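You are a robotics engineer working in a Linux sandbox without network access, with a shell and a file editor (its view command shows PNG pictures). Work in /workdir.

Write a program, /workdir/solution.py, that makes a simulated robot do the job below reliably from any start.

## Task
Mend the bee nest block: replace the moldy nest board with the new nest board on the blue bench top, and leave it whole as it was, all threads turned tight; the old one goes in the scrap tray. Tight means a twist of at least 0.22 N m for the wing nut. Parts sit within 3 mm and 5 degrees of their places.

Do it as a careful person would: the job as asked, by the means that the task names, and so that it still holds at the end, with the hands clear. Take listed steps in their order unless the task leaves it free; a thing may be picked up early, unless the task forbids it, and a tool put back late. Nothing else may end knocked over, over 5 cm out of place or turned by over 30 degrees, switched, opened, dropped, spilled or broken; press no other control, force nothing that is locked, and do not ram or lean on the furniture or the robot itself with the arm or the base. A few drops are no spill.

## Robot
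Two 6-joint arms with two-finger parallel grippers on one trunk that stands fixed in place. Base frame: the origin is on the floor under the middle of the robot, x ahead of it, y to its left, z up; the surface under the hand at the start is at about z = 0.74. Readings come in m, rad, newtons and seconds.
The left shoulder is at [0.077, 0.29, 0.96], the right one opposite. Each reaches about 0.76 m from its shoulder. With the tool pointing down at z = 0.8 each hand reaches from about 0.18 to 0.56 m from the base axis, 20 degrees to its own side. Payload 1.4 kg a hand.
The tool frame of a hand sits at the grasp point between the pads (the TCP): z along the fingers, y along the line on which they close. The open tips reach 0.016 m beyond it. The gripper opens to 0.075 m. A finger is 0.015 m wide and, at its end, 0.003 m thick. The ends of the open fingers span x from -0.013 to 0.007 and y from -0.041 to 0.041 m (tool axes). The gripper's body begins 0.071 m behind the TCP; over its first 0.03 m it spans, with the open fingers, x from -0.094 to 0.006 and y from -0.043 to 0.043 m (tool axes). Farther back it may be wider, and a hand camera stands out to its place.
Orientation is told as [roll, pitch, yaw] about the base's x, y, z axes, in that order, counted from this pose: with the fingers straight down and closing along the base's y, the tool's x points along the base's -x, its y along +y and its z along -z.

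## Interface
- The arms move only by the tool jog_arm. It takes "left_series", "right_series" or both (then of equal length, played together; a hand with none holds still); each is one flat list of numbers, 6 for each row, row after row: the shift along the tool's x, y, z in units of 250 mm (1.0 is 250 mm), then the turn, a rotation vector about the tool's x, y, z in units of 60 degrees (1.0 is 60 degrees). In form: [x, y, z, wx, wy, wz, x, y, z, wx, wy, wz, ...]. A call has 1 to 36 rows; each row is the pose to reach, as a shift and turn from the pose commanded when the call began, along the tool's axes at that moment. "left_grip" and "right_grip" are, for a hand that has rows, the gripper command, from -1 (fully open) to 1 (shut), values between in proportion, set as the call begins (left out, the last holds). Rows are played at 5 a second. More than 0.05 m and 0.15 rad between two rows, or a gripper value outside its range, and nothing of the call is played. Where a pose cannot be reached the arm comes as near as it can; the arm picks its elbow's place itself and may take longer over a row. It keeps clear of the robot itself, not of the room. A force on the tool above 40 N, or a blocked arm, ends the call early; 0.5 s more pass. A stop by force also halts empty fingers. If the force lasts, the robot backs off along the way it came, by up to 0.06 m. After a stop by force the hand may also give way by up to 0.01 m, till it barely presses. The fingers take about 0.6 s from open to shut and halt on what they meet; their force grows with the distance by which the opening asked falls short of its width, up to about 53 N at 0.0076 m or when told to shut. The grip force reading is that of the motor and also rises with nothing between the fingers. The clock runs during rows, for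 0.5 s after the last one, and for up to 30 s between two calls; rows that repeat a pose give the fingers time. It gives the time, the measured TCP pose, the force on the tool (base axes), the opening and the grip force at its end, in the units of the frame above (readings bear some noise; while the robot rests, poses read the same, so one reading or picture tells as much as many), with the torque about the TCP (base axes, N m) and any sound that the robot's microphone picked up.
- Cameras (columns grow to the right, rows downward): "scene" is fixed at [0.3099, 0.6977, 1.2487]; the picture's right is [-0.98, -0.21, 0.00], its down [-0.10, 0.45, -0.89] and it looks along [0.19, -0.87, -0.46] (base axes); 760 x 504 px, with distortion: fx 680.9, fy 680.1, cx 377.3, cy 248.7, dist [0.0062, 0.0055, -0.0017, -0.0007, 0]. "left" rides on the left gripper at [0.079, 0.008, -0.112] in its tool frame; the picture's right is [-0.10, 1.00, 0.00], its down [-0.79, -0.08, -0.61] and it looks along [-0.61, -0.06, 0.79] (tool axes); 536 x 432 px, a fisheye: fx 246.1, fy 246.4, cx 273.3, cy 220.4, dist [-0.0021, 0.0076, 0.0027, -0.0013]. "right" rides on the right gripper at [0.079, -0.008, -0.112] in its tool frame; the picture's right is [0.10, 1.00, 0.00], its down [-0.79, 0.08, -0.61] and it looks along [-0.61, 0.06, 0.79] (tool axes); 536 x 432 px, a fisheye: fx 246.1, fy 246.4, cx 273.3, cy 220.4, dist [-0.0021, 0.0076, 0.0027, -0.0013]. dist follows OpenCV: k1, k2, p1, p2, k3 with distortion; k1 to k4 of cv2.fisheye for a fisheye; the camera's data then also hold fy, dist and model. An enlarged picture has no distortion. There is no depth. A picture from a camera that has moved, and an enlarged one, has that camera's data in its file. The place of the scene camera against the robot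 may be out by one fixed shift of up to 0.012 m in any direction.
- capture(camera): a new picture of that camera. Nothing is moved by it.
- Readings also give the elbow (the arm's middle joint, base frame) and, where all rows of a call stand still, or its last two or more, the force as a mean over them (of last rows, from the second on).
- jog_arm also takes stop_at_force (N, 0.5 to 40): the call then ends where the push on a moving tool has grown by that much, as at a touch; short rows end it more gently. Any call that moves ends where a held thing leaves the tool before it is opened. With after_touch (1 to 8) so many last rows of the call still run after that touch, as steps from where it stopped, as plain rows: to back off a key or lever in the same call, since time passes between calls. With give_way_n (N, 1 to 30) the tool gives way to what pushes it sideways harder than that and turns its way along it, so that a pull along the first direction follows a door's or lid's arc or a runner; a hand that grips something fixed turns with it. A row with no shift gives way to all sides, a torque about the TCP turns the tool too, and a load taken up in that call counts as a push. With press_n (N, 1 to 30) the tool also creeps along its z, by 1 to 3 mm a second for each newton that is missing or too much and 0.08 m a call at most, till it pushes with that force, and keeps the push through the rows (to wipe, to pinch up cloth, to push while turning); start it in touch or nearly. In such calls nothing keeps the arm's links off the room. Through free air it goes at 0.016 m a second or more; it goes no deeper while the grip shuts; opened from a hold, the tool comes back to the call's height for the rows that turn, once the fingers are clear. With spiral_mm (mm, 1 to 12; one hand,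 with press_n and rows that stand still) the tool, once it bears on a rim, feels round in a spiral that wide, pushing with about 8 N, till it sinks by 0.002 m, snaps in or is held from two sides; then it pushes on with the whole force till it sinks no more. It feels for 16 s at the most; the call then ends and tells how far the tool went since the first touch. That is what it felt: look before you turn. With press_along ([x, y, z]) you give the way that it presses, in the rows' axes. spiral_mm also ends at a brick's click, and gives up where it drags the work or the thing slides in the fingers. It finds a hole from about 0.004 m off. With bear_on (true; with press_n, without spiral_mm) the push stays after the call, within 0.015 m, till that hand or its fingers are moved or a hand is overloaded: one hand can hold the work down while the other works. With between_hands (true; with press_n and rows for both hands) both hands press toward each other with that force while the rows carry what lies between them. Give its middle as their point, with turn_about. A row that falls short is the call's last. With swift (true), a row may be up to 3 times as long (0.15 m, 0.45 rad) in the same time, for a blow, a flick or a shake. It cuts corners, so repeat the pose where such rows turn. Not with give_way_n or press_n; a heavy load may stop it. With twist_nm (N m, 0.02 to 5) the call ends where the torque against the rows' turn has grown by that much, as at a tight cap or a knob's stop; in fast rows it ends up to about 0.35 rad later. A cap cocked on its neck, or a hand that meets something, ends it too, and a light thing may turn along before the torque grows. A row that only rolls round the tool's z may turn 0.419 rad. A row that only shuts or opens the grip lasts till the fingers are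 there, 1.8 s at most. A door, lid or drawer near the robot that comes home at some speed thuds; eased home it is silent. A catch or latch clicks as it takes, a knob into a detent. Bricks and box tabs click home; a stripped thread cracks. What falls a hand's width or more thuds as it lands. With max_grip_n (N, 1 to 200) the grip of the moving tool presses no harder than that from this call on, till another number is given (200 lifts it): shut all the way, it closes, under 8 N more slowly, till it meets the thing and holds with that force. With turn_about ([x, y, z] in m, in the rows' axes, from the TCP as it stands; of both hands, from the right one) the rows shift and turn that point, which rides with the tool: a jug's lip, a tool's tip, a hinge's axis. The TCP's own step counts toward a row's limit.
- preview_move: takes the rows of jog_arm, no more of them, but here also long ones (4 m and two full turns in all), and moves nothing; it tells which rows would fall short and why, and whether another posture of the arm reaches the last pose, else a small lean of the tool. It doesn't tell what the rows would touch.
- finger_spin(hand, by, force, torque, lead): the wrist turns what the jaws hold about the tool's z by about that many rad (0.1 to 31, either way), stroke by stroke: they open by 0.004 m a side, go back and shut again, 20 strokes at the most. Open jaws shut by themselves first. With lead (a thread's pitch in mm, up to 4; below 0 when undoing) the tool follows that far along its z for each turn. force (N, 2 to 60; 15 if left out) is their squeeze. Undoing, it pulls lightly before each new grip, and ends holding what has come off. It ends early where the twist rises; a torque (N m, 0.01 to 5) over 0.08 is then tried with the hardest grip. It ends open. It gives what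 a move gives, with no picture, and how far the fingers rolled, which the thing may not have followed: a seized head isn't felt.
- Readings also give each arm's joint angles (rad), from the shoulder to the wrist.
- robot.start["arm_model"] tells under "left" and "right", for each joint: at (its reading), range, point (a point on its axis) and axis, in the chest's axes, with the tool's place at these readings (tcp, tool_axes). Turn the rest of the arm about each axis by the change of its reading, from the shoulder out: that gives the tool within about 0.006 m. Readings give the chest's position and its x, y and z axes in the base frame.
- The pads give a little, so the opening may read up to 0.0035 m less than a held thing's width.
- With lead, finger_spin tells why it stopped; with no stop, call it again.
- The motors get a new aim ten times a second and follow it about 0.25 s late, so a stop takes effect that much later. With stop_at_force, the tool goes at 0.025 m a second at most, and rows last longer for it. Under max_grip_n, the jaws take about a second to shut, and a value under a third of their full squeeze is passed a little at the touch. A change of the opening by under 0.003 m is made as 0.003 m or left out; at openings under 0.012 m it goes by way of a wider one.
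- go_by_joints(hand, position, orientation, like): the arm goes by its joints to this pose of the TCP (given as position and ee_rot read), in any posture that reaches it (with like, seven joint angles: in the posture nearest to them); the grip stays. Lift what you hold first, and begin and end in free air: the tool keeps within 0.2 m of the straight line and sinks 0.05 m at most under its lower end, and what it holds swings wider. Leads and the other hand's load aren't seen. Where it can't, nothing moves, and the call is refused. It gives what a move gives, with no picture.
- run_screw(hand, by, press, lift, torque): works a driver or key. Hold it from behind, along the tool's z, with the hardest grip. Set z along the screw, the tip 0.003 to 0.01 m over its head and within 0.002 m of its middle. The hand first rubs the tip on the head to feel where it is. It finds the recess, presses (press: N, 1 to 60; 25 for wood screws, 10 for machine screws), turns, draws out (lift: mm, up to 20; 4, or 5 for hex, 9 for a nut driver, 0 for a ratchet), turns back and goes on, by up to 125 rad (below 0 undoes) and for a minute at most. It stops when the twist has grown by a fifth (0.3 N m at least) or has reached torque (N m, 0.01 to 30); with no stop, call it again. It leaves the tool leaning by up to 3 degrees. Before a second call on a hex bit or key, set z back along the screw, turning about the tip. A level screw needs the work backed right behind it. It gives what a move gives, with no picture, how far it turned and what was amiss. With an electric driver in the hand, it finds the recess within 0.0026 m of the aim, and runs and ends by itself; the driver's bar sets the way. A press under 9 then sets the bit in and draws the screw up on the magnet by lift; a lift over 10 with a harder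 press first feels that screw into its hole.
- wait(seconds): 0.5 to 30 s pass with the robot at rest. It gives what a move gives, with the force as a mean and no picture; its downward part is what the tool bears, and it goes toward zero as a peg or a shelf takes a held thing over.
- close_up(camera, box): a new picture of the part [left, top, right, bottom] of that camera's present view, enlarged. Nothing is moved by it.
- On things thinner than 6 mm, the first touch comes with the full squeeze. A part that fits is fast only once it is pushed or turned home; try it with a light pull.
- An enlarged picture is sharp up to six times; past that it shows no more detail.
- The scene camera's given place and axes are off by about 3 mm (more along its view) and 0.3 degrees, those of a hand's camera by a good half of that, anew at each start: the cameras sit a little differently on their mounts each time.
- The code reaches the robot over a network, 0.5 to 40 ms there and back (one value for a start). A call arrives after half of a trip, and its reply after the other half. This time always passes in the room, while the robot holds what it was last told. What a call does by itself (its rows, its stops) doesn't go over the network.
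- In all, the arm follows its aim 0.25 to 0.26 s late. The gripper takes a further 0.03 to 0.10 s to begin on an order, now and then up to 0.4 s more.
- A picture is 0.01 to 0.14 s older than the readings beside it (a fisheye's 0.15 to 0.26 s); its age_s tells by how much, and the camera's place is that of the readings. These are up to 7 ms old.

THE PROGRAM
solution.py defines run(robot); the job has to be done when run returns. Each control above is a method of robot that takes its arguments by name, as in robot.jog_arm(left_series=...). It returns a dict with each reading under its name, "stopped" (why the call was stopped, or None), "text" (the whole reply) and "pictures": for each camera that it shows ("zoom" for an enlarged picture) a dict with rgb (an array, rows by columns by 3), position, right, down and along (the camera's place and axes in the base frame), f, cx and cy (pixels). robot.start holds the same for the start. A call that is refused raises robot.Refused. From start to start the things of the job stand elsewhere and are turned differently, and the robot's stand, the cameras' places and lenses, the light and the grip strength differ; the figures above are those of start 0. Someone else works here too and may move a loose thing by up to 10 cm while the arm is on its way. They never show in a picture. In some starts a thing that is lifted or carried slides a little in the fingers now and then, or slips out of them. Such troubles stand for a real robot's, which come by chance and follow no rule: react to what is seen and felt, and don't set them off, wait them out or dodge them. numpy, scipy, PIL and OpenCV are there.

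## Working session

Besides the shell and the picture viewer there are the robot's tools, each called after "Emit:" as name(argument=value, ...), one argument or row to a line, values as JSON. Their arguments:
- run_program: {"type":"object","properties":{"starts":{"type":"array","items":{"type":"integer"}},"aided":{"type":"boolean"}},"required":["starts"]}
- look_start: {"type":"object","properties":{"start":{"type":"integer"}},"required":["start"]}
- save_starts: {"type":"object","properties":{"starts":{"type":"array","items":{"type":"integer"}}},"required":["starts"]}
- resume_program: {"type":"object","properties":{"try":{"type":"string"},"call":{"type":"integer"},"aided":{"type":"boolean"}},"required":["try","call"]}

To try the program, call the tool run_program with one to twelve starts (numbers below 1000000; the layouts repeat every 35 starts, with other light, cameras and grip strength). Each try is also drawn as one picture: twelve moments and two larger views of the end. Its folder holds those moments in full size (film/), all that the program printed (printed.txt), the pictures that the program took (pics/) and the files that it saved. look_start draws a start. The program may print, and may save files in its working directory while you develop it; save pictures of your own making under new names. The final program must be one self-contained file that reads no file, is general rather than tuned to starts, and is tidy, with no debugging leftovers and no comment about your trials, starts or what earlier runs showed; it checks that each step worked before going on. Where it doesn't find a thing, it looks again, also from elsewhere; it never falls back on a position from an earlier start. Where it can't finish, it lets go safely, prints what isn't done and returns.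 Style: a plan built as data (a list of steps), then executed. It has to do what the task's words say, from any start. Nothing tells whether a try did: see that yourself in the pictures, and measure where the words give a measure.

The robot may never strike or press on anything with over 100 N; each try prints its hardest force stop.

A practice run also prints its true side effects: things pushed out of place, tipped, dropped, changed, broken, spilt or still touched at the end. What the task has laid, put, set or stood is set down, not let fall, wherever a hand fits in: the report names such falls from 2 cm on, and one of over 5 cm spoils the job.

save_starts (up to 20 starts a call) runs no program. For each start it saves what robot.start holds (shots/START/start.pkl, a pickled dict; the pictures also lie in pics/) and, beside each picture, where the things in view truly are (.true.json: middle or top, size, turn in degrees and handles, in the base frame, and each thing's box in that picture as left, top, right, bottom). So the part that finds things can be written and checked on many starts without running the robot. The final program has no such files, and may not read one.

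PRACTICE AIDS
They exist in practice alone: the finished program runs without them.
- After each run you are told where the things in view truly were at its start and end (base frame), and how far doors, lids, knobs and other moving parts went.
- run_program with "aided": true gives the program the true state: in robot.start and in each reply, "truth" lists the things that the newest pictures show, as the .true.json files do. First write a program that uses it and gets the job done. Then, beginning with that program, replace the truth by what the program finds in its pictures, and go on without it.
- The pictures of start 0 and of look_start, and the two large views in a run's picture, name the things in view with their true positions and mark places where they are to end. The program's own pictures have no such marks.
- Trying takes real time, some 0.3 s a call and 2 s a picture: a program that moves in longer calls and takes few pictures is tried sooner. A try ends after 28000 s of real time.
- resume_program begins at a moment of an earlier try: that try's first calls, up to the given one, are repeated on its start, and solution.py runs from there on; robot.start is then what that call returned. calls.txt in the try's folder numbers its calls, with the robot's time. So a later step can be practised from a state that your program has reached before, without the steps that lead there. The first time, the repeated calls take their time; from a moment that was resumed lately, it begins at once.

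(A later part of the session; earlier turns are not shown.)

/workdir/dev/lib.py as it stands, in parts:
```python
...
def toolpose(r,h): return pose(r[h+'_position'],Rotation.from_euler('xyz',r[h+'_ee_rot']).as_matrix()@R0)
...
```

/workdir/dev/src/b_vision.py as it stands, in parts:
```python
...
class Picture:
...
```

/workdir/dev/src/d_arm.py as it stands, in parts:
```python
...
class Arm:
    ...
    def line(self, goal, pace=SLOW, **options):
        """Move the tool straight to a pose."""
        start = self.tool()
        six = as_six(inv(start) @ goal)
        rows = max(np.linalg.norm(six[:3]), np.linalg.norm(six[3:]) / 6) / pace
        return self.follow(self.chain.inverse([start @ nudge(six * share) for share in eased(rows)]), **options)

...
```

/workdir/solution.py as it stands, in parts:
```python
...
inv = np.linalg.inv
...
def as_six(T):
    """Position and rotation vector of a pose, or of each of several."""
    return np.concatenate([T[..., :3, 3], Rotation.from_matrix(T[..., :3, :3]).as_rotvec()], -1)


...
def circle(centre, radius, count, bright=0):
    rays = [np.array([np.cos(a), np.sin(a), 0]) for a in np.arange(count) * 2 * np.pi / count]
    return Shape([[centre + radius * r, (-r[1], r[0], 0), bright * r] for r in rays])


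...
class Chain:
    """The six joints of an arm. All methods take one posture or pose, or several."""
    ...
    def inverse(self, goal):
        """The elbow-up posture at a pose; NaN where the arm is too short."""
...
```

View /workdir/dev/v.png

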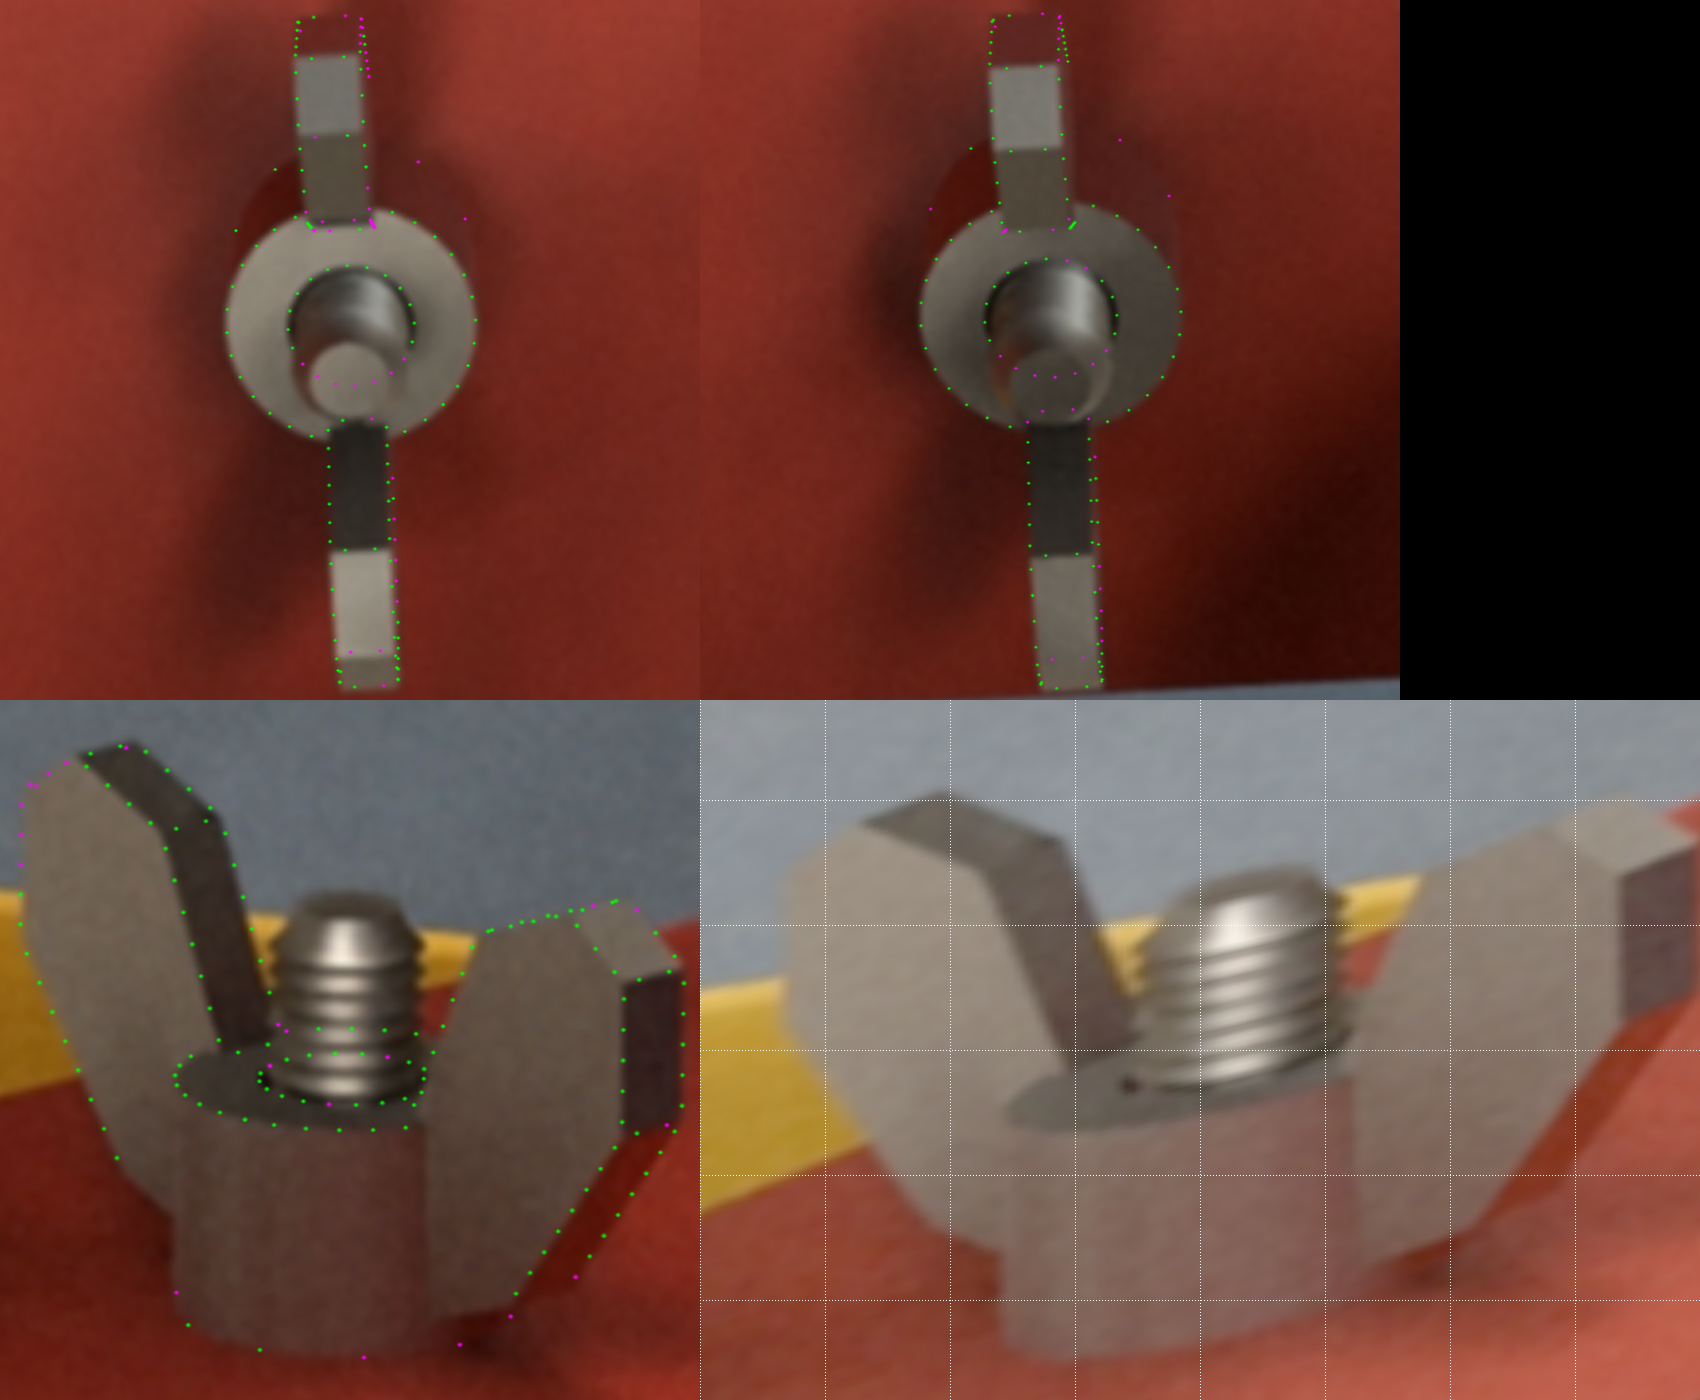

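```bash
cd /workdir; cat > dev/plot.py <<'E'
import numpy as np,cv2
COL={'r':(0,0,220),'g':(0,150,0),'b':(220,0,0),'k':(0,0,0),'m':(200,0,200),'c':(180,180,0)}
def plot(series,W=320,H=300,title=''):
    im=np.full((H,W,3),255,'u1'); X=np.concatenate([s[0] for s in series]); Y=np.concatenate([s[1] for s in series])
    x0,x1,y0,y1=X.min(),X.max()+1e-9,Y.min(),Y.max()+1e-9
    f=lambda x,y:(int(30+(x-x0)/(x1-x0)*(W-40)),int(H-20-(y-y0)/(y1-y0)*(H-40)))
    def ticks(a,b):
        s=10**np.floor(np.log10((b-a)/3)); s*=[1,2,5][int(np.searchsorted([6,13],(b-a)/s))]; return np.arange(np.ceil(a/s),b/s)*s
    for t in ticks(x0,x1): cv2.line(im,f(t,y0),f(t,y1),(220,)*3); cv2.putText(im,'%g'%t,(f(t,y0)[0]-8,H-5),0,.35,(0,0,0))
    for t in ticks(y0,y1): cv2.line(im,f(x0,t),f(x1,t),(220,)*3); cv2.putText(im,'%g'%t,(0,f(x0,t)[1]+3),0,.35,(0,0,0))
    for x,y,st in series:
        p=[f(a,b) for a,b in zip(x,y)]; c=COL[st[0]]
        if '-' in st: cv2.polylines(im,[np.array(p)],False,c,1,cv2.LINE_AA)
        for q in p:
            if '.' in st: cv2.circle(im,q,1,c,-1)
            if 'o' in st: cv2.circle(im,q,3,c,1)
            if 'x' in st: cv2.drawMarker(im,q,c,cv2.MARKER_TILTED_CROSS,6)
            if '+' in st: cv2.drawMarker(im,q,c,cv2.MARKER_CROSS,7)
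    cv2.putText(im,title,(35,12),0,.4,(0,0,0)); return im
def save(rows): cv2.imwrite('/workdir/dev/v.png',np.vstack([np.hstack(r) for r in rows]))
E
cat > dev/an7.py <<'E'
import pickle,numpy as np,sys
sys.path.insert(0,'dev'); from plot import *
S=[[[] for j in range(6)] for i in range(3)]
for s,c in zip((1,8,13),'rgb'):
    L=pickle.load(open(f'runs/012_start{s}/log.pkl','rb'))
    tag=np.array([l[0] for l in L]); C=np.array([l[1] for l in L]); M=np.array([l[2] for l in L])
    st=tag=='stair'
    for j in range(6):
        S[0][j].append(((C[st,j]-C[0,j])*1e3,(M[st,j]-C[0,j])*1e3,c+'.-'))
        S[1][j].append((np.arange(st.sum()),(C[st,j]-M[st,j])*1e3,c+'.-'))
        for t,m in (('n1','o'),('n4','x'),('n10','+')):
            k=np.where(tag==t)[0]
            S[2][j].append(((M[k,j]-M[k-1,j])*1e3,(C[k,j]-M[k,j])*1e3,c+m))
save([[plot(S[i][j],title='J%d'%(j+1)) for j in range(6)] for i in range(3)])
E
python3 dev/an7.py
```

```text
(no output)
```

View /workdir/dev/v.png

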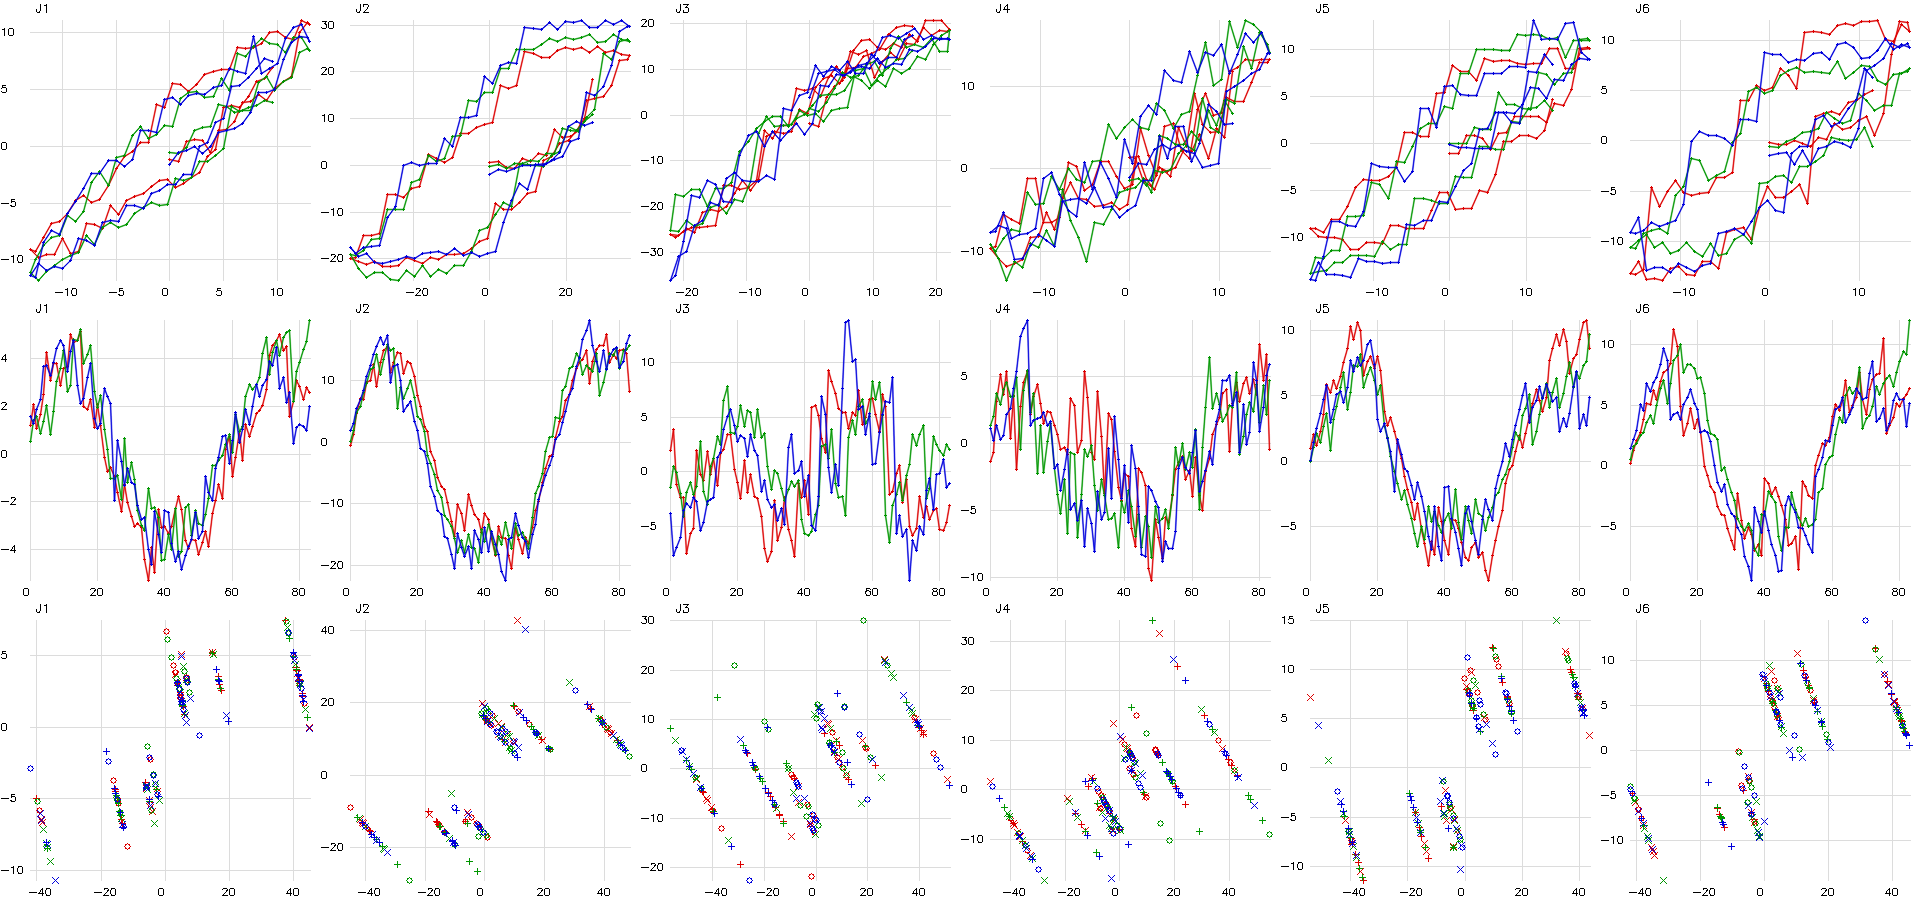

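```bash
cd /workdir; cat > dev/an8.py <<'E'
import sys; sys.path.insert(0,'dev'); from lib import *
L=pickle.load(open('runs/010_start1/log.pkl','rb'))
print(type(L),len(L)); 
x=L[1] if isinstance(L,list) else L
print(type(x), x.keys() if isinstance(x,dict) else [type(v) for v in x])
for v in (x if not isinstance(x,dict) else []):
    if isinstance(v,dict): print({k:(w if k not in('pictures','truth','text') else '...') for k,w in v.items()})
    else: print(v)
E
python3 dev/an8.py; head -c 1500 runs/012_start1/calls.txt; ls runs/012_start1
```

```text
<class 'list'> 58
<class 'tuple'> [<class 'str'>, <class 'dict'>]
zoom
{'stopped': None, 'text': '...', '1.64 times; it has an f, cx and cy of its own': '', 'truth': '...', 'pictures': '...'}
1 0.8 s go_by_joints
2 4.3 s jog_arm
3 5.0 s go_by_joints
4 7.8 s jog_arm
5 8.7 s jog_arm
6 9.7 s jog_arm
7 10.6 s jog_arm
8 11.6 s jog_arm
9 12.5 s jog_arm
10 13.4 s jog_arm
11 14.4 s jog_arm
12 15.3 s jog_arm
13 16.2 s jog_arm
14 17.2 s jog_arm
15 18.1 s jog_arm
16 19.1 s jog_arm
17 20.0 s jog_arm
18 20.9 s jog_arm
19 21.9 s jog_arm
20 22.8 s jog_arm
21 23.8 s jog_arm
22 24.7 s jog_arm
23 25.6 s jog_arm
24 26.6 s jog_arm
25 27.5 s jog_arm
26 28.4 s jog_arm
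27 29.4 s jog_arm
28 30.3 s jog_arm
29 31.3 s jog_arm
30 32.2 s jog_arm
31 33.1 s jog_arm
32 34.1 s jog_arm
33 35.0 s jog_arm
34 36.0 s jog_arm
35 36.9 s jog_arm
36 37.9 s jog_arm
37 38.8 s jog_arm
38 39.7 s jog_arm
39 40.7 s jog_arm
40 41.6 s jog_arm
41 42.5 s jog_arm
42 43.5 s jog_arm
43 44.4 s jog_arm
44 45.4 s jog_arm
45 46.3 s jog_arm
46 47.2 s jog_arm
47 48.2 s jog_arm
48 49.1 s jog_arm
49 50.1 s jog_arm
50 51.0 s jog_arm
51 52.0 s jog_arm
52 52.9 s jog_arm
53 53.8 s jog_arm
54 54.8 s jog_arm
55 55.7 s jog_arm
56 56.7 s jog_arm
57 57.6 s jog_arm
58 58.5 s jog_arm
59 59.5 s jog_arm
60 60.4 s jog_arm
61 61.4 s jog_arm
62 62.3 s jog_arm
63 63.2 s jog_arm
64 64.2 s jog_arm
65 65.1 s jog_arm
66 66.1 s jog_arm
67 67.0 s jog_arm
68 68.0 s jog_arm
69 68.9 s jog_arm
70 69.8 s jog_arm
71 70.8 s jog_arm
72 71.7 s jog_arm
73 72.7 s jog_arm
74 73.6 s jog_arm
75 74.5 s jog_arm
76 75.5 s jog_arm
77 76.4 s jog_arm
78 77.4 s jog_arm
79 78.3 s jog_arm
80 79.3 s jog_arm
81 80.2 s jog_arm
82 81.1 s jog_arm
83 82.1 s jog_arm
84 83.1 s jcalls.txt
film
film.png
log.pkl
pics
printed.txt
solution.py
```

```bash
cd /workdir; cat > dev/an8.py <<'E'
import sys; sys.path.insert(0,'dev'); from lib import *
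for s in (1,8):
  L=pickle.load(open(f'runs/010_start{s}/log.pkl','rb'))
  st=L[0][1]; ch={h:Chain(st,h) for h in('left','right')}
  print([t for t,_ in L])
  last=None
  for tag,r in L:
    if 'left_position' in r:
        last=r; h='left'; q=ch[h].inverse(toolpose(r,h)); qj=np.delete(r[h+'_joint angles'],2)
        out=''
        if h in r.get('pictures',{}): out=as_six(inv(inv(toolpose(st,h))@Picture(st['pictures'][h]).told_pose)@inv(toolpose(r,h))@Picture(r['pictures'][h]).told_pose)*1e3
        print(tag,(q-qj)*1e3,out)
    elif 'left' in r.get('pictures',{}):
        print('   cap',as_six(inv(inv(toolpose(st,h))@Picture(st['pictures'][h]).told_pose)@inv(toolpose(last,h))@Picture(r['pictures'][h]).told_pose)*1e3)
print(L[2][1]['text'] , L[3][1]['text'])
E
python3 dev/an8.py
```

```text
Traceback (most recent call last):
  File "/workdir/dev/an8.py", line 4, in <module>
    st=L[0][1]; ch={h:Chain(st,h) for h in('left','right')}
                      ~~~~~^^^^^^
  File "/workdir/dev/src/c_chain.py", line 11, in __init__
    model = start["arm_model"][side]
            ~~~~~^^^^^^^^^^^^^
KeyError: 'arm_model'
```

```bash
cd /workdir; sed -i "s|st=L\[0\]\[1\];|st=pickle.load(open(f'shots/{s}/start.pkl','rb'));|" dev/an8.py; python3 dev/an8.py
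```

```text
[('cmd', array([0.4 , 0.09, 0.93]), array([[-0.5 , -0.87,  0.  ],
       [-0.87,  0.5 ,  0.  ],
       [ 0.  ,  0.  , -1.  ]])), 'zoom', 'cap', ('cmd', array([0.4 , 0.09, 0.93]), array([[-0.49, -0.87, -0.03],
       [-0.87,  0.49, -0.04],
       [ 0.05,  0.  , -1.  ]])), 'zoom', ('cmd', array([0.39, 0.09, 0.93]), array([[-0.49, -0.87, -0.  ],
       [-0.87,  0.49,  0.01],
       [-0.01,  0.01, -1.  ]])), 'zoom', ('cmd', array([0.39, 0.08, 0.93]), array([[-0.51, -0.86, -0.  ],
       [-0.86,  0.51,  0.02],
       [-0.01,  0.01, -1.  ]])), 'zoom', ('cmd', array([0.39, 0.08, 0.93]), array([[-0.47, -0.88, -0.04],
       [-0.88,  0.47, -0.01],
       [ 0.03,  0.03, -1.  ]])), 'zoom', ('cmd', array([0.36, 0.06, 0.93]), array([[-0.49, -0.87, -0.01],
       [-0.87,  0.49, -0.01],
       [ 0.01, -0.  , -1.  ]])), 'zoom', ('cmd', array([0.42, 0.07, 0.93]), array([[-0.48, -0.88, -0.02],
       [-0.87,  0.48,  0.06],
       [-0.04,  0.05, -1.  ]])), 'zoom', ('cmd', array([0.39, 0.07, 0.93]), array([[-0.52, -0.86,  0.04],
       [-0.86,  0.52,  0.  ],
       [-0.02, -0.03, -1.  ]])), 'zoom', ('cmd', array([0.39, 0.07, 0.93]), array([[-0.51, -0.86, -0.  ],
       [-0.86,  0.51,  0.  ],
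       [-0.  ,  0.  , -1.  ]])), 'zoom', ('cmd', array([0.4 , 0.1 , 0.93]), array([[-0.51, -0.86, -0.02],
       [-0.86,  0.51, -0.02],
       [ 0.03,  0.01, -1.  ]])), 'zoom', ('cmd', array([0.41, 0.07, 0.94]), array([[-0.51, -0.86,  0.04],
       [-0.86,  0.51, -0.  ],
       [-0.02, -0.03, -1.  ]])), 'zoom', ('cmd', array([0.41, 0.07, 0.93]), array([[-0.51, -0.86,  0.04],
       [-0.86,  0.51, -0.01],
       [-0.01, -0.04, -1.  ]])), ('cmd', array([0.41, 0.08, 0.93]), array([[-0.51, -0.86,  0.02],
       [-0.86,  0.51, -0.01],
       [-0.  , -0.02, -1.  ]])), ('cmd', array([0.4 , 0.08, 0.93]), array([[-0.53, -0.85,  0.03],
       [-0.85,  0.53, -0.  ],
       [-0.01, -0.02, -1.  ]])), ('cmd', array([0.4 , 0.08, 0.93]), array([[-0.54, -0.84,  0.04],
       [-0.84,  0.54,  0.  ],
       [-0.02, -0.04, -1.  ]])), ('cmd', array([0.41, 0.08, 0.93]), array([[-0.53, -0.85,  0.04],
       [-0.85,  0.53,  0.  ],
       [-0.02, -0.03, -1.  ]])), ('cmd', array([0.41, 0.08, 0.93]), array([[-0.55, -0.83,  0.03],
       [-0.83,  0.55, -0.  ],
       [-0.01, -0.02, -1.  ]])), ('cmd', array([0.41, 0.08, 0.92]), array([[-0.54, -0.84,  0.03],
       [-0.84,  0.55,  0.  ],
       [-0.02, -0.03, -1.  ]])), ('cmd', array([0.41, 0.08, 0.93]), array([[-0.56, -0.83,  0.04],
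       [-0.83,  0.56,  0.  ],
       [-0.03, -0.03, -1.  ]])), ('cmd', array([0.41, 0.08, 0.93]), array([[-0.55, -0.83,  0.04],
       [-0.83,  0.55,  0.01],
       [-0.03, -0.03, -1.  ]])), ('cmd', array([0.41, 0.08, 0.92]), array([[-0.54, -0.84,  0.06],
       [-0.84,  0.55,  0.01],
       [-0.04, -0.04, -1.  ]])), ('cmd', array([0.42, 0.08, 0.92]), array([[-0.55, -0.83,  0.03],
       [-0.83,  0.55,  0.02],
       [-0.03, -0.02, -1.  ]])), ('cmd', array([0.41, 0.08, 0.91]), array([[-0.55, -0.84,  0.03],
       [-0.84,  0.55,  0.01],
       [-0.03, -0.02, -1.  ]])), ('cmd', array([0.41, 0.08, 0.91]), array([[-0.55, -0.84,  0.03],
       [-0.84,  0.55,  0.01],
       [-0.03, -0.02, -1.  ]])), ('cmd', array([0.39, 0.1 , 0.93]), array([[-0.48, -0.87,  0.13],
       [-0.84,  0.5 ,  0.22],
       [-0.26,  0.  , -0.97]])), 'zoom', ('cmd', array([0.39, 0.1 , 0.93]), array([[-0.87, -0.5 ,  0.  ],
       [-0.5 ,  0.87,  0.  ],
       [ 0.  ,  0.  , -1.  ]])), 'zoom', ('cmd', array([0.39, 0.1 , 0.93]), array([[-0.87,  0.5 ,  0.  ],
       [ 0.5 ,  0.87,  0.  ],
       [ 0.  ,  0.  , -1.  ]])), 'zoom', ('cmd', array([0.39, 0.1 , 0.93]), array([[-0.26,  0.97,  0.  ],
       [ 0.97,  0.26,  0.  ],
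       [ 0.  ,  0.  , -1.  ]])), 'zoom', ('cmd', array([0.39, 0.1 , 0.93]), array([[ 0.5 ,  0.87,  0.  ],
       [ 0.87, -0.5 ,  0.  ],
       [ 0.  ,  0.  , -1.  ]])), 'zoom', ('cmd', array([0.39, 0.1 , 0.93]), array([[ 0.48,  0.87, -0.13],
       [ 0.84, -0.5 , -0.22],
       [-0.26,  0.  , -0.97]])), 'zoom', ('cmd', array([0.39, 0.1 , 0.93]), array([[-0.87,  0.5 ,  0.  ],
       [ 0.5 ,  0.87,  0.  ],
       [ 0.  ,  0.  , -1.  ]])), 'zoom', 'cap', ('cmd', array([0.38, 0.27, 0.92]), array([[-0.89, -0.44,  0.16],
       [-0.43,  0.9 ,  0.08],
       [-0.17,  0.  , -0.98]])), 'cap', ('cmd', array([0.38, 0.27, 0.82]), array([[-0.89, -0.44,  0.16],
       [-0.43,  0.9 ,  0.08],
       [-0.17,  0.  , -0.98]])), 'zoom', 'cap', ('cmd', array([0.38, 0.27, 0.79]), array([[-0.89, -0.44,  0.16],
       [-0.43,  0.9 ,  0.08],
       [-0.17,  0.  , -0.98]])), 'zoom']
('cmd', array([0.4 , 0.09, 0.93]), array([[-0.5 , -0.87,  0.  ],
       [-0.87,  0.5 ,  0.  ],
       [ 0.  ,  0.  , -1.  ]])) [ 0.08  1.47 -1.24  1.57  0.02 -2.  ] 
   cap [-0.25 -0.33 -0.38  0.67  1.28 -2.14]
('cmd', array([0.4 , 0.09, 0.93]), array([[-0.49, -0.87, -0.03],
       [-0.87,  0.49, -0.04],
       [ 0.05,  0.  , -1.  ]])) [ 0.07  1.7  -3.52  1.96  0.16 -0.14] 
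('cmd', array([0.39, 0.09, 0.93]), array([[-0.49, -0.87, -0.  ],
       [-0.87,  0.49,  0.01],
       [-0.01,  0.01, -1.  ]])) [-0.26 -0.99  0.8  -0.18 -0.93  0.64] 
('cmd', array([0.39, 0.08, 0.93]), array([[-0.51, -0.86, -0.  ],
       [-0.86,  0.51,  0.02],
       [-0.01,  0.01, -1.  ]])) [ 0.62  0.53 -0.96  0.66  0.7  -0.36] 
('cmd', array([0.39, 0.08, 0.93]), array([[-0.47, -0.88, -0.04],
       [-0.88,  0.47, -0.01],
       [ 0.03,  0.03, -1.  ]])) [-0.24 -0.16 -1.07  0.27 -1.41  0.31] 
('cmd', array([0.36, 0.06, 0.93]), array([[-0.49, -0.87, -0.01],
       [-0.87,  0.49, -0.01],
       [ 0.01, -0.  , -1.  ]])) [-1.07 -0.82 -0.74  0.7   0.49  0.62] 
('cmd', array([0.42, 0.07, 0.93]), array([[-0.48, -0.88, -0.02],
       [-0.87,  0.48,  0.06],
       [-0.04,  0.05, -1.  ]])) [ 0.18  0.82 -3.02  0.6  -1.23 -1.5 ] 
('cmd', array([0.39, 0.07, 0.93]), array([[-0.52, -0.86,  0.04],
       [-0.86,  0.52,  0.  ],
       [-0.02, -0.03, -1.  ]])) [ 0.44  0.9  -2.45  1.37 -0.64 -0.11] 
('cmd', array([0.39, 0.07, 0.93]), array([[-0.51, -0.86, -0.  ],
       [-0.86,  0.51,  0.  ],
       [-0.  ,  0.  , -1.  ]])) [ 0.05  0.39 -2.24  1.96  1.56 -1.06] 
('cmd', array([0.4 , 0.1 , 0.93]), array([[-0.51, -0.86, -0.02],
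       [-0.86,  0.51, -0.02],
       [ 0.03,  0.01, -1.  ]])) [-1.37 -0.97  0.17 -0.28 -1.83  0.5 ] 
('cmd', array([0.41, 0.07, 0.94]), array([[-0.51, -0.86,  0.04],
       [-0.86,  0.51, -0.  ],
       [-0.02, -0.03, -1.  ]])) [ 0.65  1.53 -2.06  1.48  0.07  0.28] 
('cmd', array([0.41, 0.07, 0.93]), array([[-0.51, -0.86,  0.04],
       [-0.86,  0.51, -0.01],
       [-0.01, -0.04, -1.  ]])) [ 0.45 -0.01 -0.43  0.63 -0.66  1.14] 
('cmd', array([0.41, 0.08, 0.93]), array([[-0.51, -0.86,  0.02],
       [-0.86,  0.51, -0.01],
       [-0.  , -0.02, -1.  ]])) [-0.35  0.64 -1.66  1.17 -0.36 -0.61] 
('cmd', array([0.4 , 0.08, 0.93]), array([[-0.53, -0.85,  0.03],
       [-0.85,  0.53, -0.  ],
       [-0.01, -0.02, -1.  ]])) [ 0.49  0.39 -0.88  1.4  -0.42  0.2 ] 
('cmd', array([0.4 , 0.08, 0.93]), array([[-0.54, -0.84,  0.04],
       [-0.84,  0.54,  0.  ],
       [-0.02, -0.04, -1.  ]])) [ 0.4  -0.73 -0.22  0.31  1.71 -0.07] 
('cmd', array([0.41, 0.08, 0.93]), array([[-0.53, -0.85,  0.04],
       [-0.85,  0.53,  0.  ],
       [-0.02, -0.03, -1.  ]])) [ 0.33  1.13 -1.07  2.2   1.49 -0.13] 
('cmd', array([0.41, 0.08, 0.93]), array([[-0.55, -0.83,  0.03],
       [-0.83,  0.55, -0.  ],
       [-0.01, -0.02, -1.  ]])) [ 0.24  0.4  -0.44  0.17 -0.14 -0.23] 
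('cmd', array([0.41, 0.08, 0.92]), array([[-0.54, -0.84,  0.03],
       [-0.84,  0.55,  0.  ],
       [-0.02, -0.03, -1.  ]])) [-0.66  0.67 -0.8  -0.14  1.49 -0.33] 
('cmd', array([0.41, 0.08, 0.93]), array([[-0.56, -0.83,  0.04],
       [-0.83,  0.56,  0.  ],
       [-0.03, -0.03, -1.  ]])) [-1.01  1.29 -1.86 -0.18 -0.3  -1.72] 
('cmd', array([0.41, 0.08, 0.93]), array([[-0.55, -0.83,  0.04],
       [-0.83,  0.55,  0.01],
       [-0.03, -0.03, -1.  ]])) [ 0.17  0.03  0.01 -0.83 -0.65 -1.58] 
('cmd', array([0.41, 0.08, 0.92]), array([[-0.54, -0.84,  0.06],
       [-0.84,  0.55,  0.01],
       [-0.04, -0.04, -1.  ]])) [-0.84  2.28 -3.01  3.06  0.05 -0.22] 
('cmd', array([0.42, 0.08, 0.92]), array([[-0.55, -0.83,  0.03],
       [-0.83,  0.55,  0.02],
       [-0.03, -0.02, -1.  ]])) [ 0.75 -1.65  0.51 -1.51  1.1   1.08] 
('cmd', array([0.41, 0.08, 0.91]), array([[-0.55, -0.84,  0.03],
       [-0.84,  0.55,  0.01],
       [-0.03, -0.02, -1.  ]])) [-0.34  0.71 -1.22  0.98  0.16 -0.74] 
('cmd', array([0.41, 0.08, 0.91]), array([[-0.55, -0.84,  0.03],
       [-0.84,  0.55,  0.01],
       [-0.03, -0.02, -1.  ]])) [-0.44  0.14 -0.31  0.64  0.16 -0.85] 
('cmd', array([0.39, 0.1 , 0.93]), array([[-0.48, -0.87,  0.13],
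       [-0.84,  0.5 ,  0.22],
       [-0.26,  0.  , -0.97]])) [ 0.1   1.59 -0.99  1.59 -0.41 -0.36] 
('cmd', array([0.39, 0.1 , 0.93]), array([[-0.87, -0.5 ,  0.  ],
       [-0.5 ,  0.87,  0.  ],
       [ 0.  ,  0.  , -1.  ]])) [-0.46 -0.21 -0.27 -0.2   1.61 -0.62] 
('cmd', array([0.39, 0.1 , 0.93]), array([[-0.87,  0.5 ,  0.  ],
       [ 0.5 ,  0.87,  0.  ],
       [ 0.  ,  0.  , -1.  ]])) [-0.14  0.54 -1.35  0.35 -1.86 -0.21] 
('cmd', array([0.39, 0.1 , 0.93]), array([[-0.26,  0.97,  0.  ],
       [ 0.97,  0.26,  0.  ],
       [ 0.  ,  0.  , -1.  ]])) [-1.27 -0.15 -1.72  1.57 -0.61  0.7 ] 
('cmd', array([0.39, 0.1 , 0.93]), array([[ 0.5 ,  0.87,  0.  ],
       [ 0.87, -0.5 ,  0.  ],
       [ 0.  ,  0.  , -1.  ]])) [ 0.47  0.41 -2.05  1.33 -0.13  0.42] 
('cmd', array([0.39, 0.1 , 0.93]), array([[ 0.48,  0.87, -0.13],
       [ 0.84, -0.5 , -0.22],
       [-0.26,  0.  , -0.97]])) [ 1.16  2.3  -3.86  1.8  -0.44  0.86] 
('cmd', array([0.39, 0.1 , 0.93]), array([[-0.87,  0.5 ,  0.  ],
       [ 0.5 ,  0.87,  0.  ],
       [ 0.  ,  0.  , -1.  ]])) [ 0.28 -0.96 -0.3   0.5   0.02  0.21] 
   cap [0.1  0.55 0.64 0.84 0.18 0.69]
('cmd', array([0.38, 0.27, 0.92]), array([[-0.89, -0.44,  0.16],
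       [-0.43,  0.9 ,  0.08],
       [-0.17,  0.  , -0.98]])) [ 0.25 -0.65  0.25  0.02 -0.32  0.72] 
   cap [ 0.05  0.03  0.1   0.65 -0.31  0.9 ]
('cmd', array([0.38, 0.27, 0.82]), array([[-0.89, -0.44,  0.16],
       [-0.43,  0.9 ,  0.08],
       [-0.17,  0.  , -0.98]])) [ 0.34 -1.13 -0.42 -0.65 -0.12 -0.09] 
   cap [-0.23  0.07 -0.19  0.72  0.6   0.29]
('cmd', array([0.38, 0.27, 0.79]), array([[-0.89, -0.44,  0.16],
       [-0.43,  0.9 ,  0.08],
       [-0.17,  0.  , -0.98]])) [ 0.85  0.7  -2.23 -0.62 -0.04  0.41] 
[('cmd', array([0.4 , 0.04, 0.93]), array([[-0.5 , -0.87,  0.  ],
       [-0.87,  0.5 ,  0.  ],
       [ 0.  ,  0.  , -1.  ]])), 'zoom', 'cap', ('cmd', array([0.4 , 0.04, 0.93]), array([[-0.49, -0.87, -0.03],
       [-0.87,  0.49, -0.04],
       [ 0.05,  0.  , -1.  ]])), 'zoom', ('cmd', array([0.39, 0.04, 0.93]), array([[-0.49, -0.87, -0.  ],
       [-0.87,  0.49,  0.01],
       [-0.01,  0.01, -1.  ]])), 'zoom', ('cmd', array([0.39, 0.03, 0.93]), array([[-0.51, -0.86, -0.  ],
       [-0.86,  0.51,  0.02],
       [-0.01,  0.01, -1.  ]])), 'zoom', ('cmd', array([0.39, 0.03, 0.93]), array([[-0.47, -0.88, -0.04],
       [-0.88,  0.47, -0.01],
       [ 0.03,  0.03, -1.  ]])), 'zoom', ('cmd', array([0.36, 0.01, 0.93]), array([[-0.49, -0.87, -0.01],
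       [-0.87,  0.49, -0.01],
       [ 0.01, -0.  , -1.  ]])), 'zoom', ('cmd', array([0.42, 0.02, 0.93]), array([[-0.48, -0.88, -0.02],
       [-0.87,  0.48,  0.06],
       [-0.04,  0.05, -1.  ]])), 'zoom', ('cmd', array([0.39, 0.02, 0.93]), array([[-0.52, -0.86,  0.04],
       [-0.86,  0.52,  0.  ],
       [-0.02, -0.03, -1.  ]])), 'zoom', ('cmd', array([0.39, 0.02, 0.93]), array([[-0.51, -0.86, -0.  ],
       [-0.86,  0.51,  0.  ],
       [-0.  ,  0.  , -1.  ]])), 'zoom', ('cmd', array([0.4 , 0.05, 0.93]), array([[-0.51, -0.86, -0.02],
       [-0.86,  0.51, -0.02],
       [ 0.03,  0.01, -1.  ]])), 'zoom', ('cmd', array([0.41, 0.02, 0.94]), array([[-0.51, -0.86,  0.04],
       [-0.86,  0.51, -0.  ],
       [-0.02, -0.03, -1.  ]])), 'zoom', ('cmd', array([0.41, 0.02, 0.93]), array([[-0.51, -0.86,  0.04],
       [-0.86,  0.51, -0.01],
       [-0.01, -0.04, -1.  ]])), ('cmd', array([0.41, 0.03, 0.93]), array([[-0.51, -0.86,  0.02],
       [-0.86,  0.51, -0.01],
       [-0.  , -0.02, -1.  ]])), ('cmd', array([0.4 , 0.03, 0.93]), array([[-0.53, -0.85,  0.03],
       [-0.85,  0.53, -0.  ],
       [-0.01, -0.02, -1.  ]])), ('cmd', array([0.4 , 0.03, 0.93]), array([[-0.54, -0.84,  0.04],
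       [-0.84,  0.54,  0.  ],
       [-0.02, -0.04, -1.  ]])), ('cmd', array([0.41, 0.03, 0.93]), array([[-0.53, -0.85,  0.04],
       [-0.85,  0.53,  0.  ],
       [-0.02, -0.03, -1.  ]])), ('cmd', array([0.41, 0.03, 0.93]), array([[-0.55, -0.83,  0.03],
       [-0.83,  0.55, -0.  ],
       [-0.01, -0.02, -1.  ]])), ('cmd', array([0.41, 0.03, 0.92]), array([[-0.54, -0.84,  0.03],
       [-0.84,  0.55,  0.  ],
       [-0.02, -0.03, -1.  ]])), ('cmd', array([0.41, 0.03, 0.93]), array([[-0.56, -0.83,  0.04],
       [-0.83,  0.56,  0.  ],
       [-0.03, -0.03, -1.  ]])), ('cmd', array([0.41, 0.03, 0.93]), array([[-0.55, -0.83,  0.04],
       [-0.83,  0.55,  0.01],
       [-0.03, -0.03, -1.  ]])), ('cmd', array([0.41, 0.03, 0.92]), array([[-0.54, -0.84,  0.06],
       [-0.84,  0.55,  0.01],
       [-0.04, -0.04, -1.  ]])), ('cmd', array([0.42, 0.03, 0.92]), array([[-0.55, -0.83,  0.03],
       [-0.83,  0.55,  0.02],
       [-0.03, -0.02, -1.  ]])), ('cmd', array([0.41, 0.03, 0.91]), array([[-0.55, -0.84,  0.03],
       [-0.84,  0.55,  0.01],
       [-0.03, -0.02, -1.  ]])), ('cmd', array([0.41, 0.03, 0.91]), array([[-0.55, -0.84,  0.03],
       [-0.84,  0.55,  0.01],
       [-0.03, -0.02, -1.  ]])), ('cmd', array([0.39, 0.05, 0.93]), array([[-0.48, -0.87,  0.13],
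       [-0.84,  0.5 ,  0.22],
       [-0.26,  0.  , -0.97]])), 'zoom', ('cmd', array([0.39, 0.05, 0.93]), array([[-0.87, -0.5 ,  0.  ],
       [-0.5 ,  0.87,  0.  ],
       [ 0.  ,  0.  , -1.  ]])), 'zoom', ('cmd', array([0.39, 0.05, 0.93]), array([[-0.87,  0.5 ,  0.  ],
       [ 0.5 ,  0.87,  0.  ],
       [ 0.  ,  0.  , -1.  ]])), 'zoom', ('cmd', array([0.39, 0.05, 0.93]), array([[-0.26,  0.97,  0.  ],
       [ 0.97,  0.26,  0.  ],
       [ 0.  ,  0.  , -1.  ]])), 'zoom', ('cmd', array([0.39, 0.05, 0.93]), array([[ 0.5 ,  0.87,  0.  ],
       [ 0.87, -0.5 ,  0.  ],
       [ 0.  ,  0.  , -1.  ]])), 'zoom', ('cmd', array([0.39, 0.05, 0.93]), array([[ 0.48,  0.87, -0.13],
       [ 0.84, -0.5 , -0.22],
       [-0.26,  0.  , -0.97]])), 'zoom', ('cmd', array([0.39, 0.05, 0.93]), array([[-0.87,  0.5 ,  0.  ],
       [ 0.5 ,  0.87,  0.  ],
       [ 0.  ,  0.  , -1.  ]])), 'zoom', 'cap', ('cmd', array([0.35, 0.29, 0.92]), array([[-0.98, -0.09,  0.17],
       [-0.09,  1.  ,  0.02],
       [-0.17,  0.  , -0.98]])), 'cap', ('cmd', array([0.35, 0.29, 0.82]), array([[-0.98, -0.09,  0.17],
       [-0.09,  1.  ,  0.02],
       [-0.17,  0.  , -0.98]])), 'zoom', 'cap', ('cmd', array([0.35, 0.29, 0.79]), array([[-0.98, -0.09,  0.17],
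       [-0.09,  1.  ,  0.02],
       [-0.17,  0.  , -0.98]])), 'zoom']
('cmd', array([0.4 , 0.04, 0.93]), array([[-0.5 , -0.87,  0.  ],
       [-0.87,  0.5 ,  0.  ],
       [ 0.  ,  0.  , -1.  ]])) [-1.14 -0.36  2.24 -1.5  -0.33 -1.17] 
   cap [ 0.87 -0.16 -0.37 -0.89  0.8  -1.39]
('cmd', array([0.4 , 0.04, 0.93]), array([[-0.49, -0.87, -0.03],
       [-0.87,  0.49, -0.04],
       [ 0.05,  0.  , -1.  ]])) [ 0.34 -0.74  2.17 -2.54 -0.24  0.22] 
('cmd', array([0.39, 0.04, 0.93]), array([[-0.49, -0.87, -0.  ],
       [-0.87,  0.49,  0.01],
       [-0.01,  0.01, -1.  ]])) [ 0.58  0.64 -0.1  -0.01  0.74  1.56] 
('cmd', array([0.39, 0.03, 0.93]), array([[-0.51, -0.86, -0.  ],
       [-0.86,  0.51,  0.02],
       [-0.01,  0.01, -1.  ]])) [-0.56  1.58  0.15 -0.85 -1.   -0.46] 
('cmd', array([0.39, 0.03, 0.93]), array([[-0.47, -0.88, -0.04],
       [-0.88,  0.47, -0.01],
       [ 0.03,  0.03, -1.  ]])) [-0.7  -2.08  2.89 -1.82  0.42 -1.12] 
('cmd', array([0.36, 0.01, 0.93]), array([[-0.49, -0.87, -0.01],
       [-0.87,  0.49, -0.01],
       [ 0.01, -0.  , -1.  ]])) [-1.16 -0.03  1.76 -1.35  0.78 -0.43] 
('cmd', array([0.42, 0.02, 0.93]), array([[-0.48, -0.88, -0.02],
       [-0.87,  0.48,  0.06],
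       [-0.04,  0.05, -1.  ]])) [ 0.42 -0.24  2.   -2.29  0.91 -1.11] 
('cmd', array([0.39, 0.02, 0.93]), array([[-0.52, -0.86,  0.04],
       [-0.86,  0.52,  0.  ],
       [-0.02, -0.03, -1.  ]])) [ 0.76  0.73  2.26 -2.07  1.8   0.37] 
('cmd', array([0.39, 0.02, 0.93]), array([[-0.51, -0.86, -0.  ],
       [-0.86,  0.51,  0.  ],
       [-0.  ,  0.  , -1.  ]])) [-0.49 -1.84  4.51 -3.71 -0.09  0.49] 
('cmd', array([0.4 , 0.05, 0.93]), array([[-0.51, -0.86, -0.02],
       [-0.86,  0.51, -0.02],
       [ 0.03,  0.01, -1.  ]])) [ 0.19 -2.61  3.51 -2.17 -0.13 -0.05] 
('cmd', array([0.41, 0.02, 0.94]), array([[-0.51, -0.86,  0.04],
       [-0.86,  0.51, -0.  ],
       [-0.02, -0.03, -1.  ]])) [ 1.15 -1.28  2.48 -1.07  0.67  0.68] 
('cmd', array([0.41, 0.02, 0.93]), array([[-0.51, -0.86,  0.04],
       [-0.86,  0.51, -0.01],
       [-0.01, -0.04, -1.  ]])) [ 1.91  0.2   0.13 -0.31  1.   -0.57] 
('cmd', array([0.41, 0.03, 0.93]), array([[-0.51, -0.86,  0.02],
       [-0.86,  0.51, -0.01],
       [-0.  , -0.02, -1.  ]])) [ 0.17 -2.99  3.09 -2.18 -0.01  0.86] 
('cmd', array([0.4 , 0.03, 0.93]), array([[-0.53, -0.85,  0.03],
       [-0.85,  0.53, -0.  ],
       [-0.01, -0.02, -1.  ]])) [-0.74 -2.64  5.35 -3.85  0.56 -1.11] 
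('cmd', array([0.4 , 0.03, 0.93]), array([[-0.54, -0.84,  0.04],
       [-0.84,  0.54,  0.  ],
       [-0.02, -0.04, -1.  ]])) [ 0.54  0.37  0.14 -0.72 -1.69  2.22] 
('cmd', array([0.41, 0.03, 0.93]), array([[-0.53, -0.85,  0.04],
       [-0.85,  0.53,  0.  ],
       [-0.02, -0.03, -1.  ]])) [ 0.39  0.59 -0.2   0.38  0.2  -0.98] 
('cmd', array([0.41, 0.03, 0.93]), array([[-0.55, -0.83,  0.03],
       [-0.83,  0.55, -0.  ],
       [-0.01, -0.02, -1.  ]])) [ 0.89 -1.06  2.34 -0.91 -0.63  0.43] 
('cmd', array([0.41, 0.03, 0.92]), array([[-0.54, -0.84,  0.03],
       [-0.84,  0.55,  0.  ],
       [-0.02, -0.03, -1.  ]])) [-0.98 -0.42  1.41  0.42 -0.57  0.5 ] 
('cmd', array([0.41, 0.03, 0.93]), array([[-0.56, -0.83,  0.04],
       [-0.83,  0.56,  0.  ],
       [-0.03, -0.03, -1.  ]])) [ 1.03 -1.18  4.12 -2.74  1.17  0.26] 
('cmd', array([0.41, 0.03, 0.93]), array([[-0.55, -0.83,  0.04],
       [-0.83,  0.55,  0.01],
       [-0.03, -0.03, -1.  ]])) [ 0.56 -2.5   3.59 -1.99  1.11  0.54] 
('cmd', array([0.41, 0.03, 0.92]), array([[-0.54, -0.84,  0.06],
       [-0.84,  0.55,  0.01],
       [-0.04, -0.04, -1.  ]])) [ 1.06 -0.3   1.   -0.64  2.22  1.84] 
('cmd', array([0.42, 0.03, 0.92]), array([[-0.55, -0.83,  0.03],
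       [-0.83,  0.55,  0.02],
       [-0.03, -0.02, -1.  ]])) [-0.82 -3.13  6.37 -4.16  0.4   1.42] 
('cmd', array([0.41, 0.03, 0.91]), array([[-0.55, -0.84,  0.03],
       [-0.84,  0.55,  0.01],
       [-0.03, -0.02, -1.  ]])) [ 1.02  0.74  0.08 -0.71  0.64  0.67] 
('cmd', array([0.41, 0.03, 0.91]), array([[-0.55, -0.84,  0.03],
       [-0.84,  0.55,  0.01],
       [-0.03, -0.02, -1.  ]])) [ 1.52  0.82 -0.85  0.15  0.64  1.18] 
('cmd', array([0.39, 0.05, 0.93]), array([[-0.48, -0.87,  0.13],
       [-0.84,  0.5 ,  0.22],
       [-0.26,  0.  , -0.97]])) [-0.22  0.59  1.64 -0.63 -0.42  1.83] 
('cmd', array([0.39, 0.05, 0.93]), array([[-0.87, -0.5 ,  0.  ],
       [-0.5 ,  0.87,  0.  ],
       [ 0.  ,  0.  , -1.  ]])) [ 0.6  -1.66  1.2  -0.08  0.16  1.54] 
('cmd', array([0.39, 0.05, 0.93]), array([[-0.87,  0.5 ,  0.  ],
       [ 0.5 ,  0.87,  0.  ],
       [ 0.  ,  0.  , -1.  ]])) [ 0.5   2.55 -3.35  1.39 -1.52  0.49] 
('cmd', array([0.39, 0.05, 0.93]), array([[-0.26,  0.97,  0.  ],
       [ 0.97,  0.26,  0.  ],
       [ 0.  ,  0.  , -1.  ]])) [ 0.42 -1.53  3.19 -2.24 -1.51  0.46] 
('cmd', array([0.39, 0.05, 0.93]), array([[ 0.5 ,  0.87,  0.  ],
       [ 0.87, -0.5 ,  0.  ],
       [ 0.  ,  0.  , -1.  ]])) [ 0.88  0.57  0.83 -0.48 -0.28  0.9 ] 
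('cmd', array([0.39, 0.05, 0.93]), array([[ 0.48,  0.87, -0.13],
       [ 0.84, -0.5 , -0.22],
       [-0.26,  0.  , -0.97]])) [ 0.52  0.69  0.6  -1.5   1.31  1.37] 
('cmd', array([0.39, 0.05, 0.93]), array([[-0.87,  0.5 ,  0.  ],
       [ 0.5 ,  0.87,  0.  ],
       [ 0.  ,  0.  , -1.  ]])) [-0.82 -1.56  3.19 -2.13 -1.28 -0.82] 
   cap [-0.23  0.69  0.35  0.38  0.39 -0.84]
('cmd', array([0.35, 0.29, 0.92]), array([[-0.98, -0.09,  0.17],
       [-0.09,  1.  ,  0.02],
       [-0.17,  0.  , -0.98]])) [ 1.34 -0.52  0.57  0.42  0.56 -0.1 ] 
   cap [ 0.38  0.19  0.07 -0.87 -1.09 -1.11]
('cmd', array([0.35, 0.29, 0.82]), array([[-0.98, -0.09,  0.17],
       [-0.09,  1.  ,  0.02],
       [-0.17,  0.  , -0.98]])) [ 0.07 -0.04  1.84 -1.74 -1.96 -0.69] 
   cap [ 0.21  0.54 -0.13 -0.02  0.89 -0.41]
('cmd', array([0.35, 0.29, 0.79]), array([[-0.98, -0.09,  0.17],
       [-0.09,  1.  ,  0.02],
       [-0.17,  0.  , -0.98]])) [-0.32  0.55  0.87 -0.37 -2.03 -1.06] 
taken t: 2.1
left_position: [0.3969, 0.0444, 0.9341]
left_ee_rot: [0.003, 0.04, 1.058]
left_force: [-2.5, 0.9, -1.0]
left_wrist_torque: [0.03, 0.03, 0.04]
left_width: 0.0751
left_gripper_force: 0.1
left_joint angles: [0.529, 0.593, 0.0, 1.243, 1.309, 1.531, 1.587]
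left_elbow: [0.205, 0.2151, 1.1791]
right_position: [0.307, -0.1327, 1.0007]
right_ee_rot: [-0.002, -0.007, 0.004]
right_force: [0.0, -0.6, -0.1]
right_wrist_torque: [-0.02, 0.01, 0.0]
right_width: 0.0751
right_gripper_force: 0.0
right_joint angles: [0.525, 0.243, 0.0, 1.468, 1.424, 1.576, 0.522]
right_elbow: [0.1321, -0.2581, 1.216]
left joints allow a turn about the tool's z of: [3.84, -0.349]
chest position: [0.0002, 0.0, 0.9601]
chest axes: [[1.0, 0.0, 0.0], [0.0, 1.0, 0.0], [0.0, 0.0, 1.0]]
```

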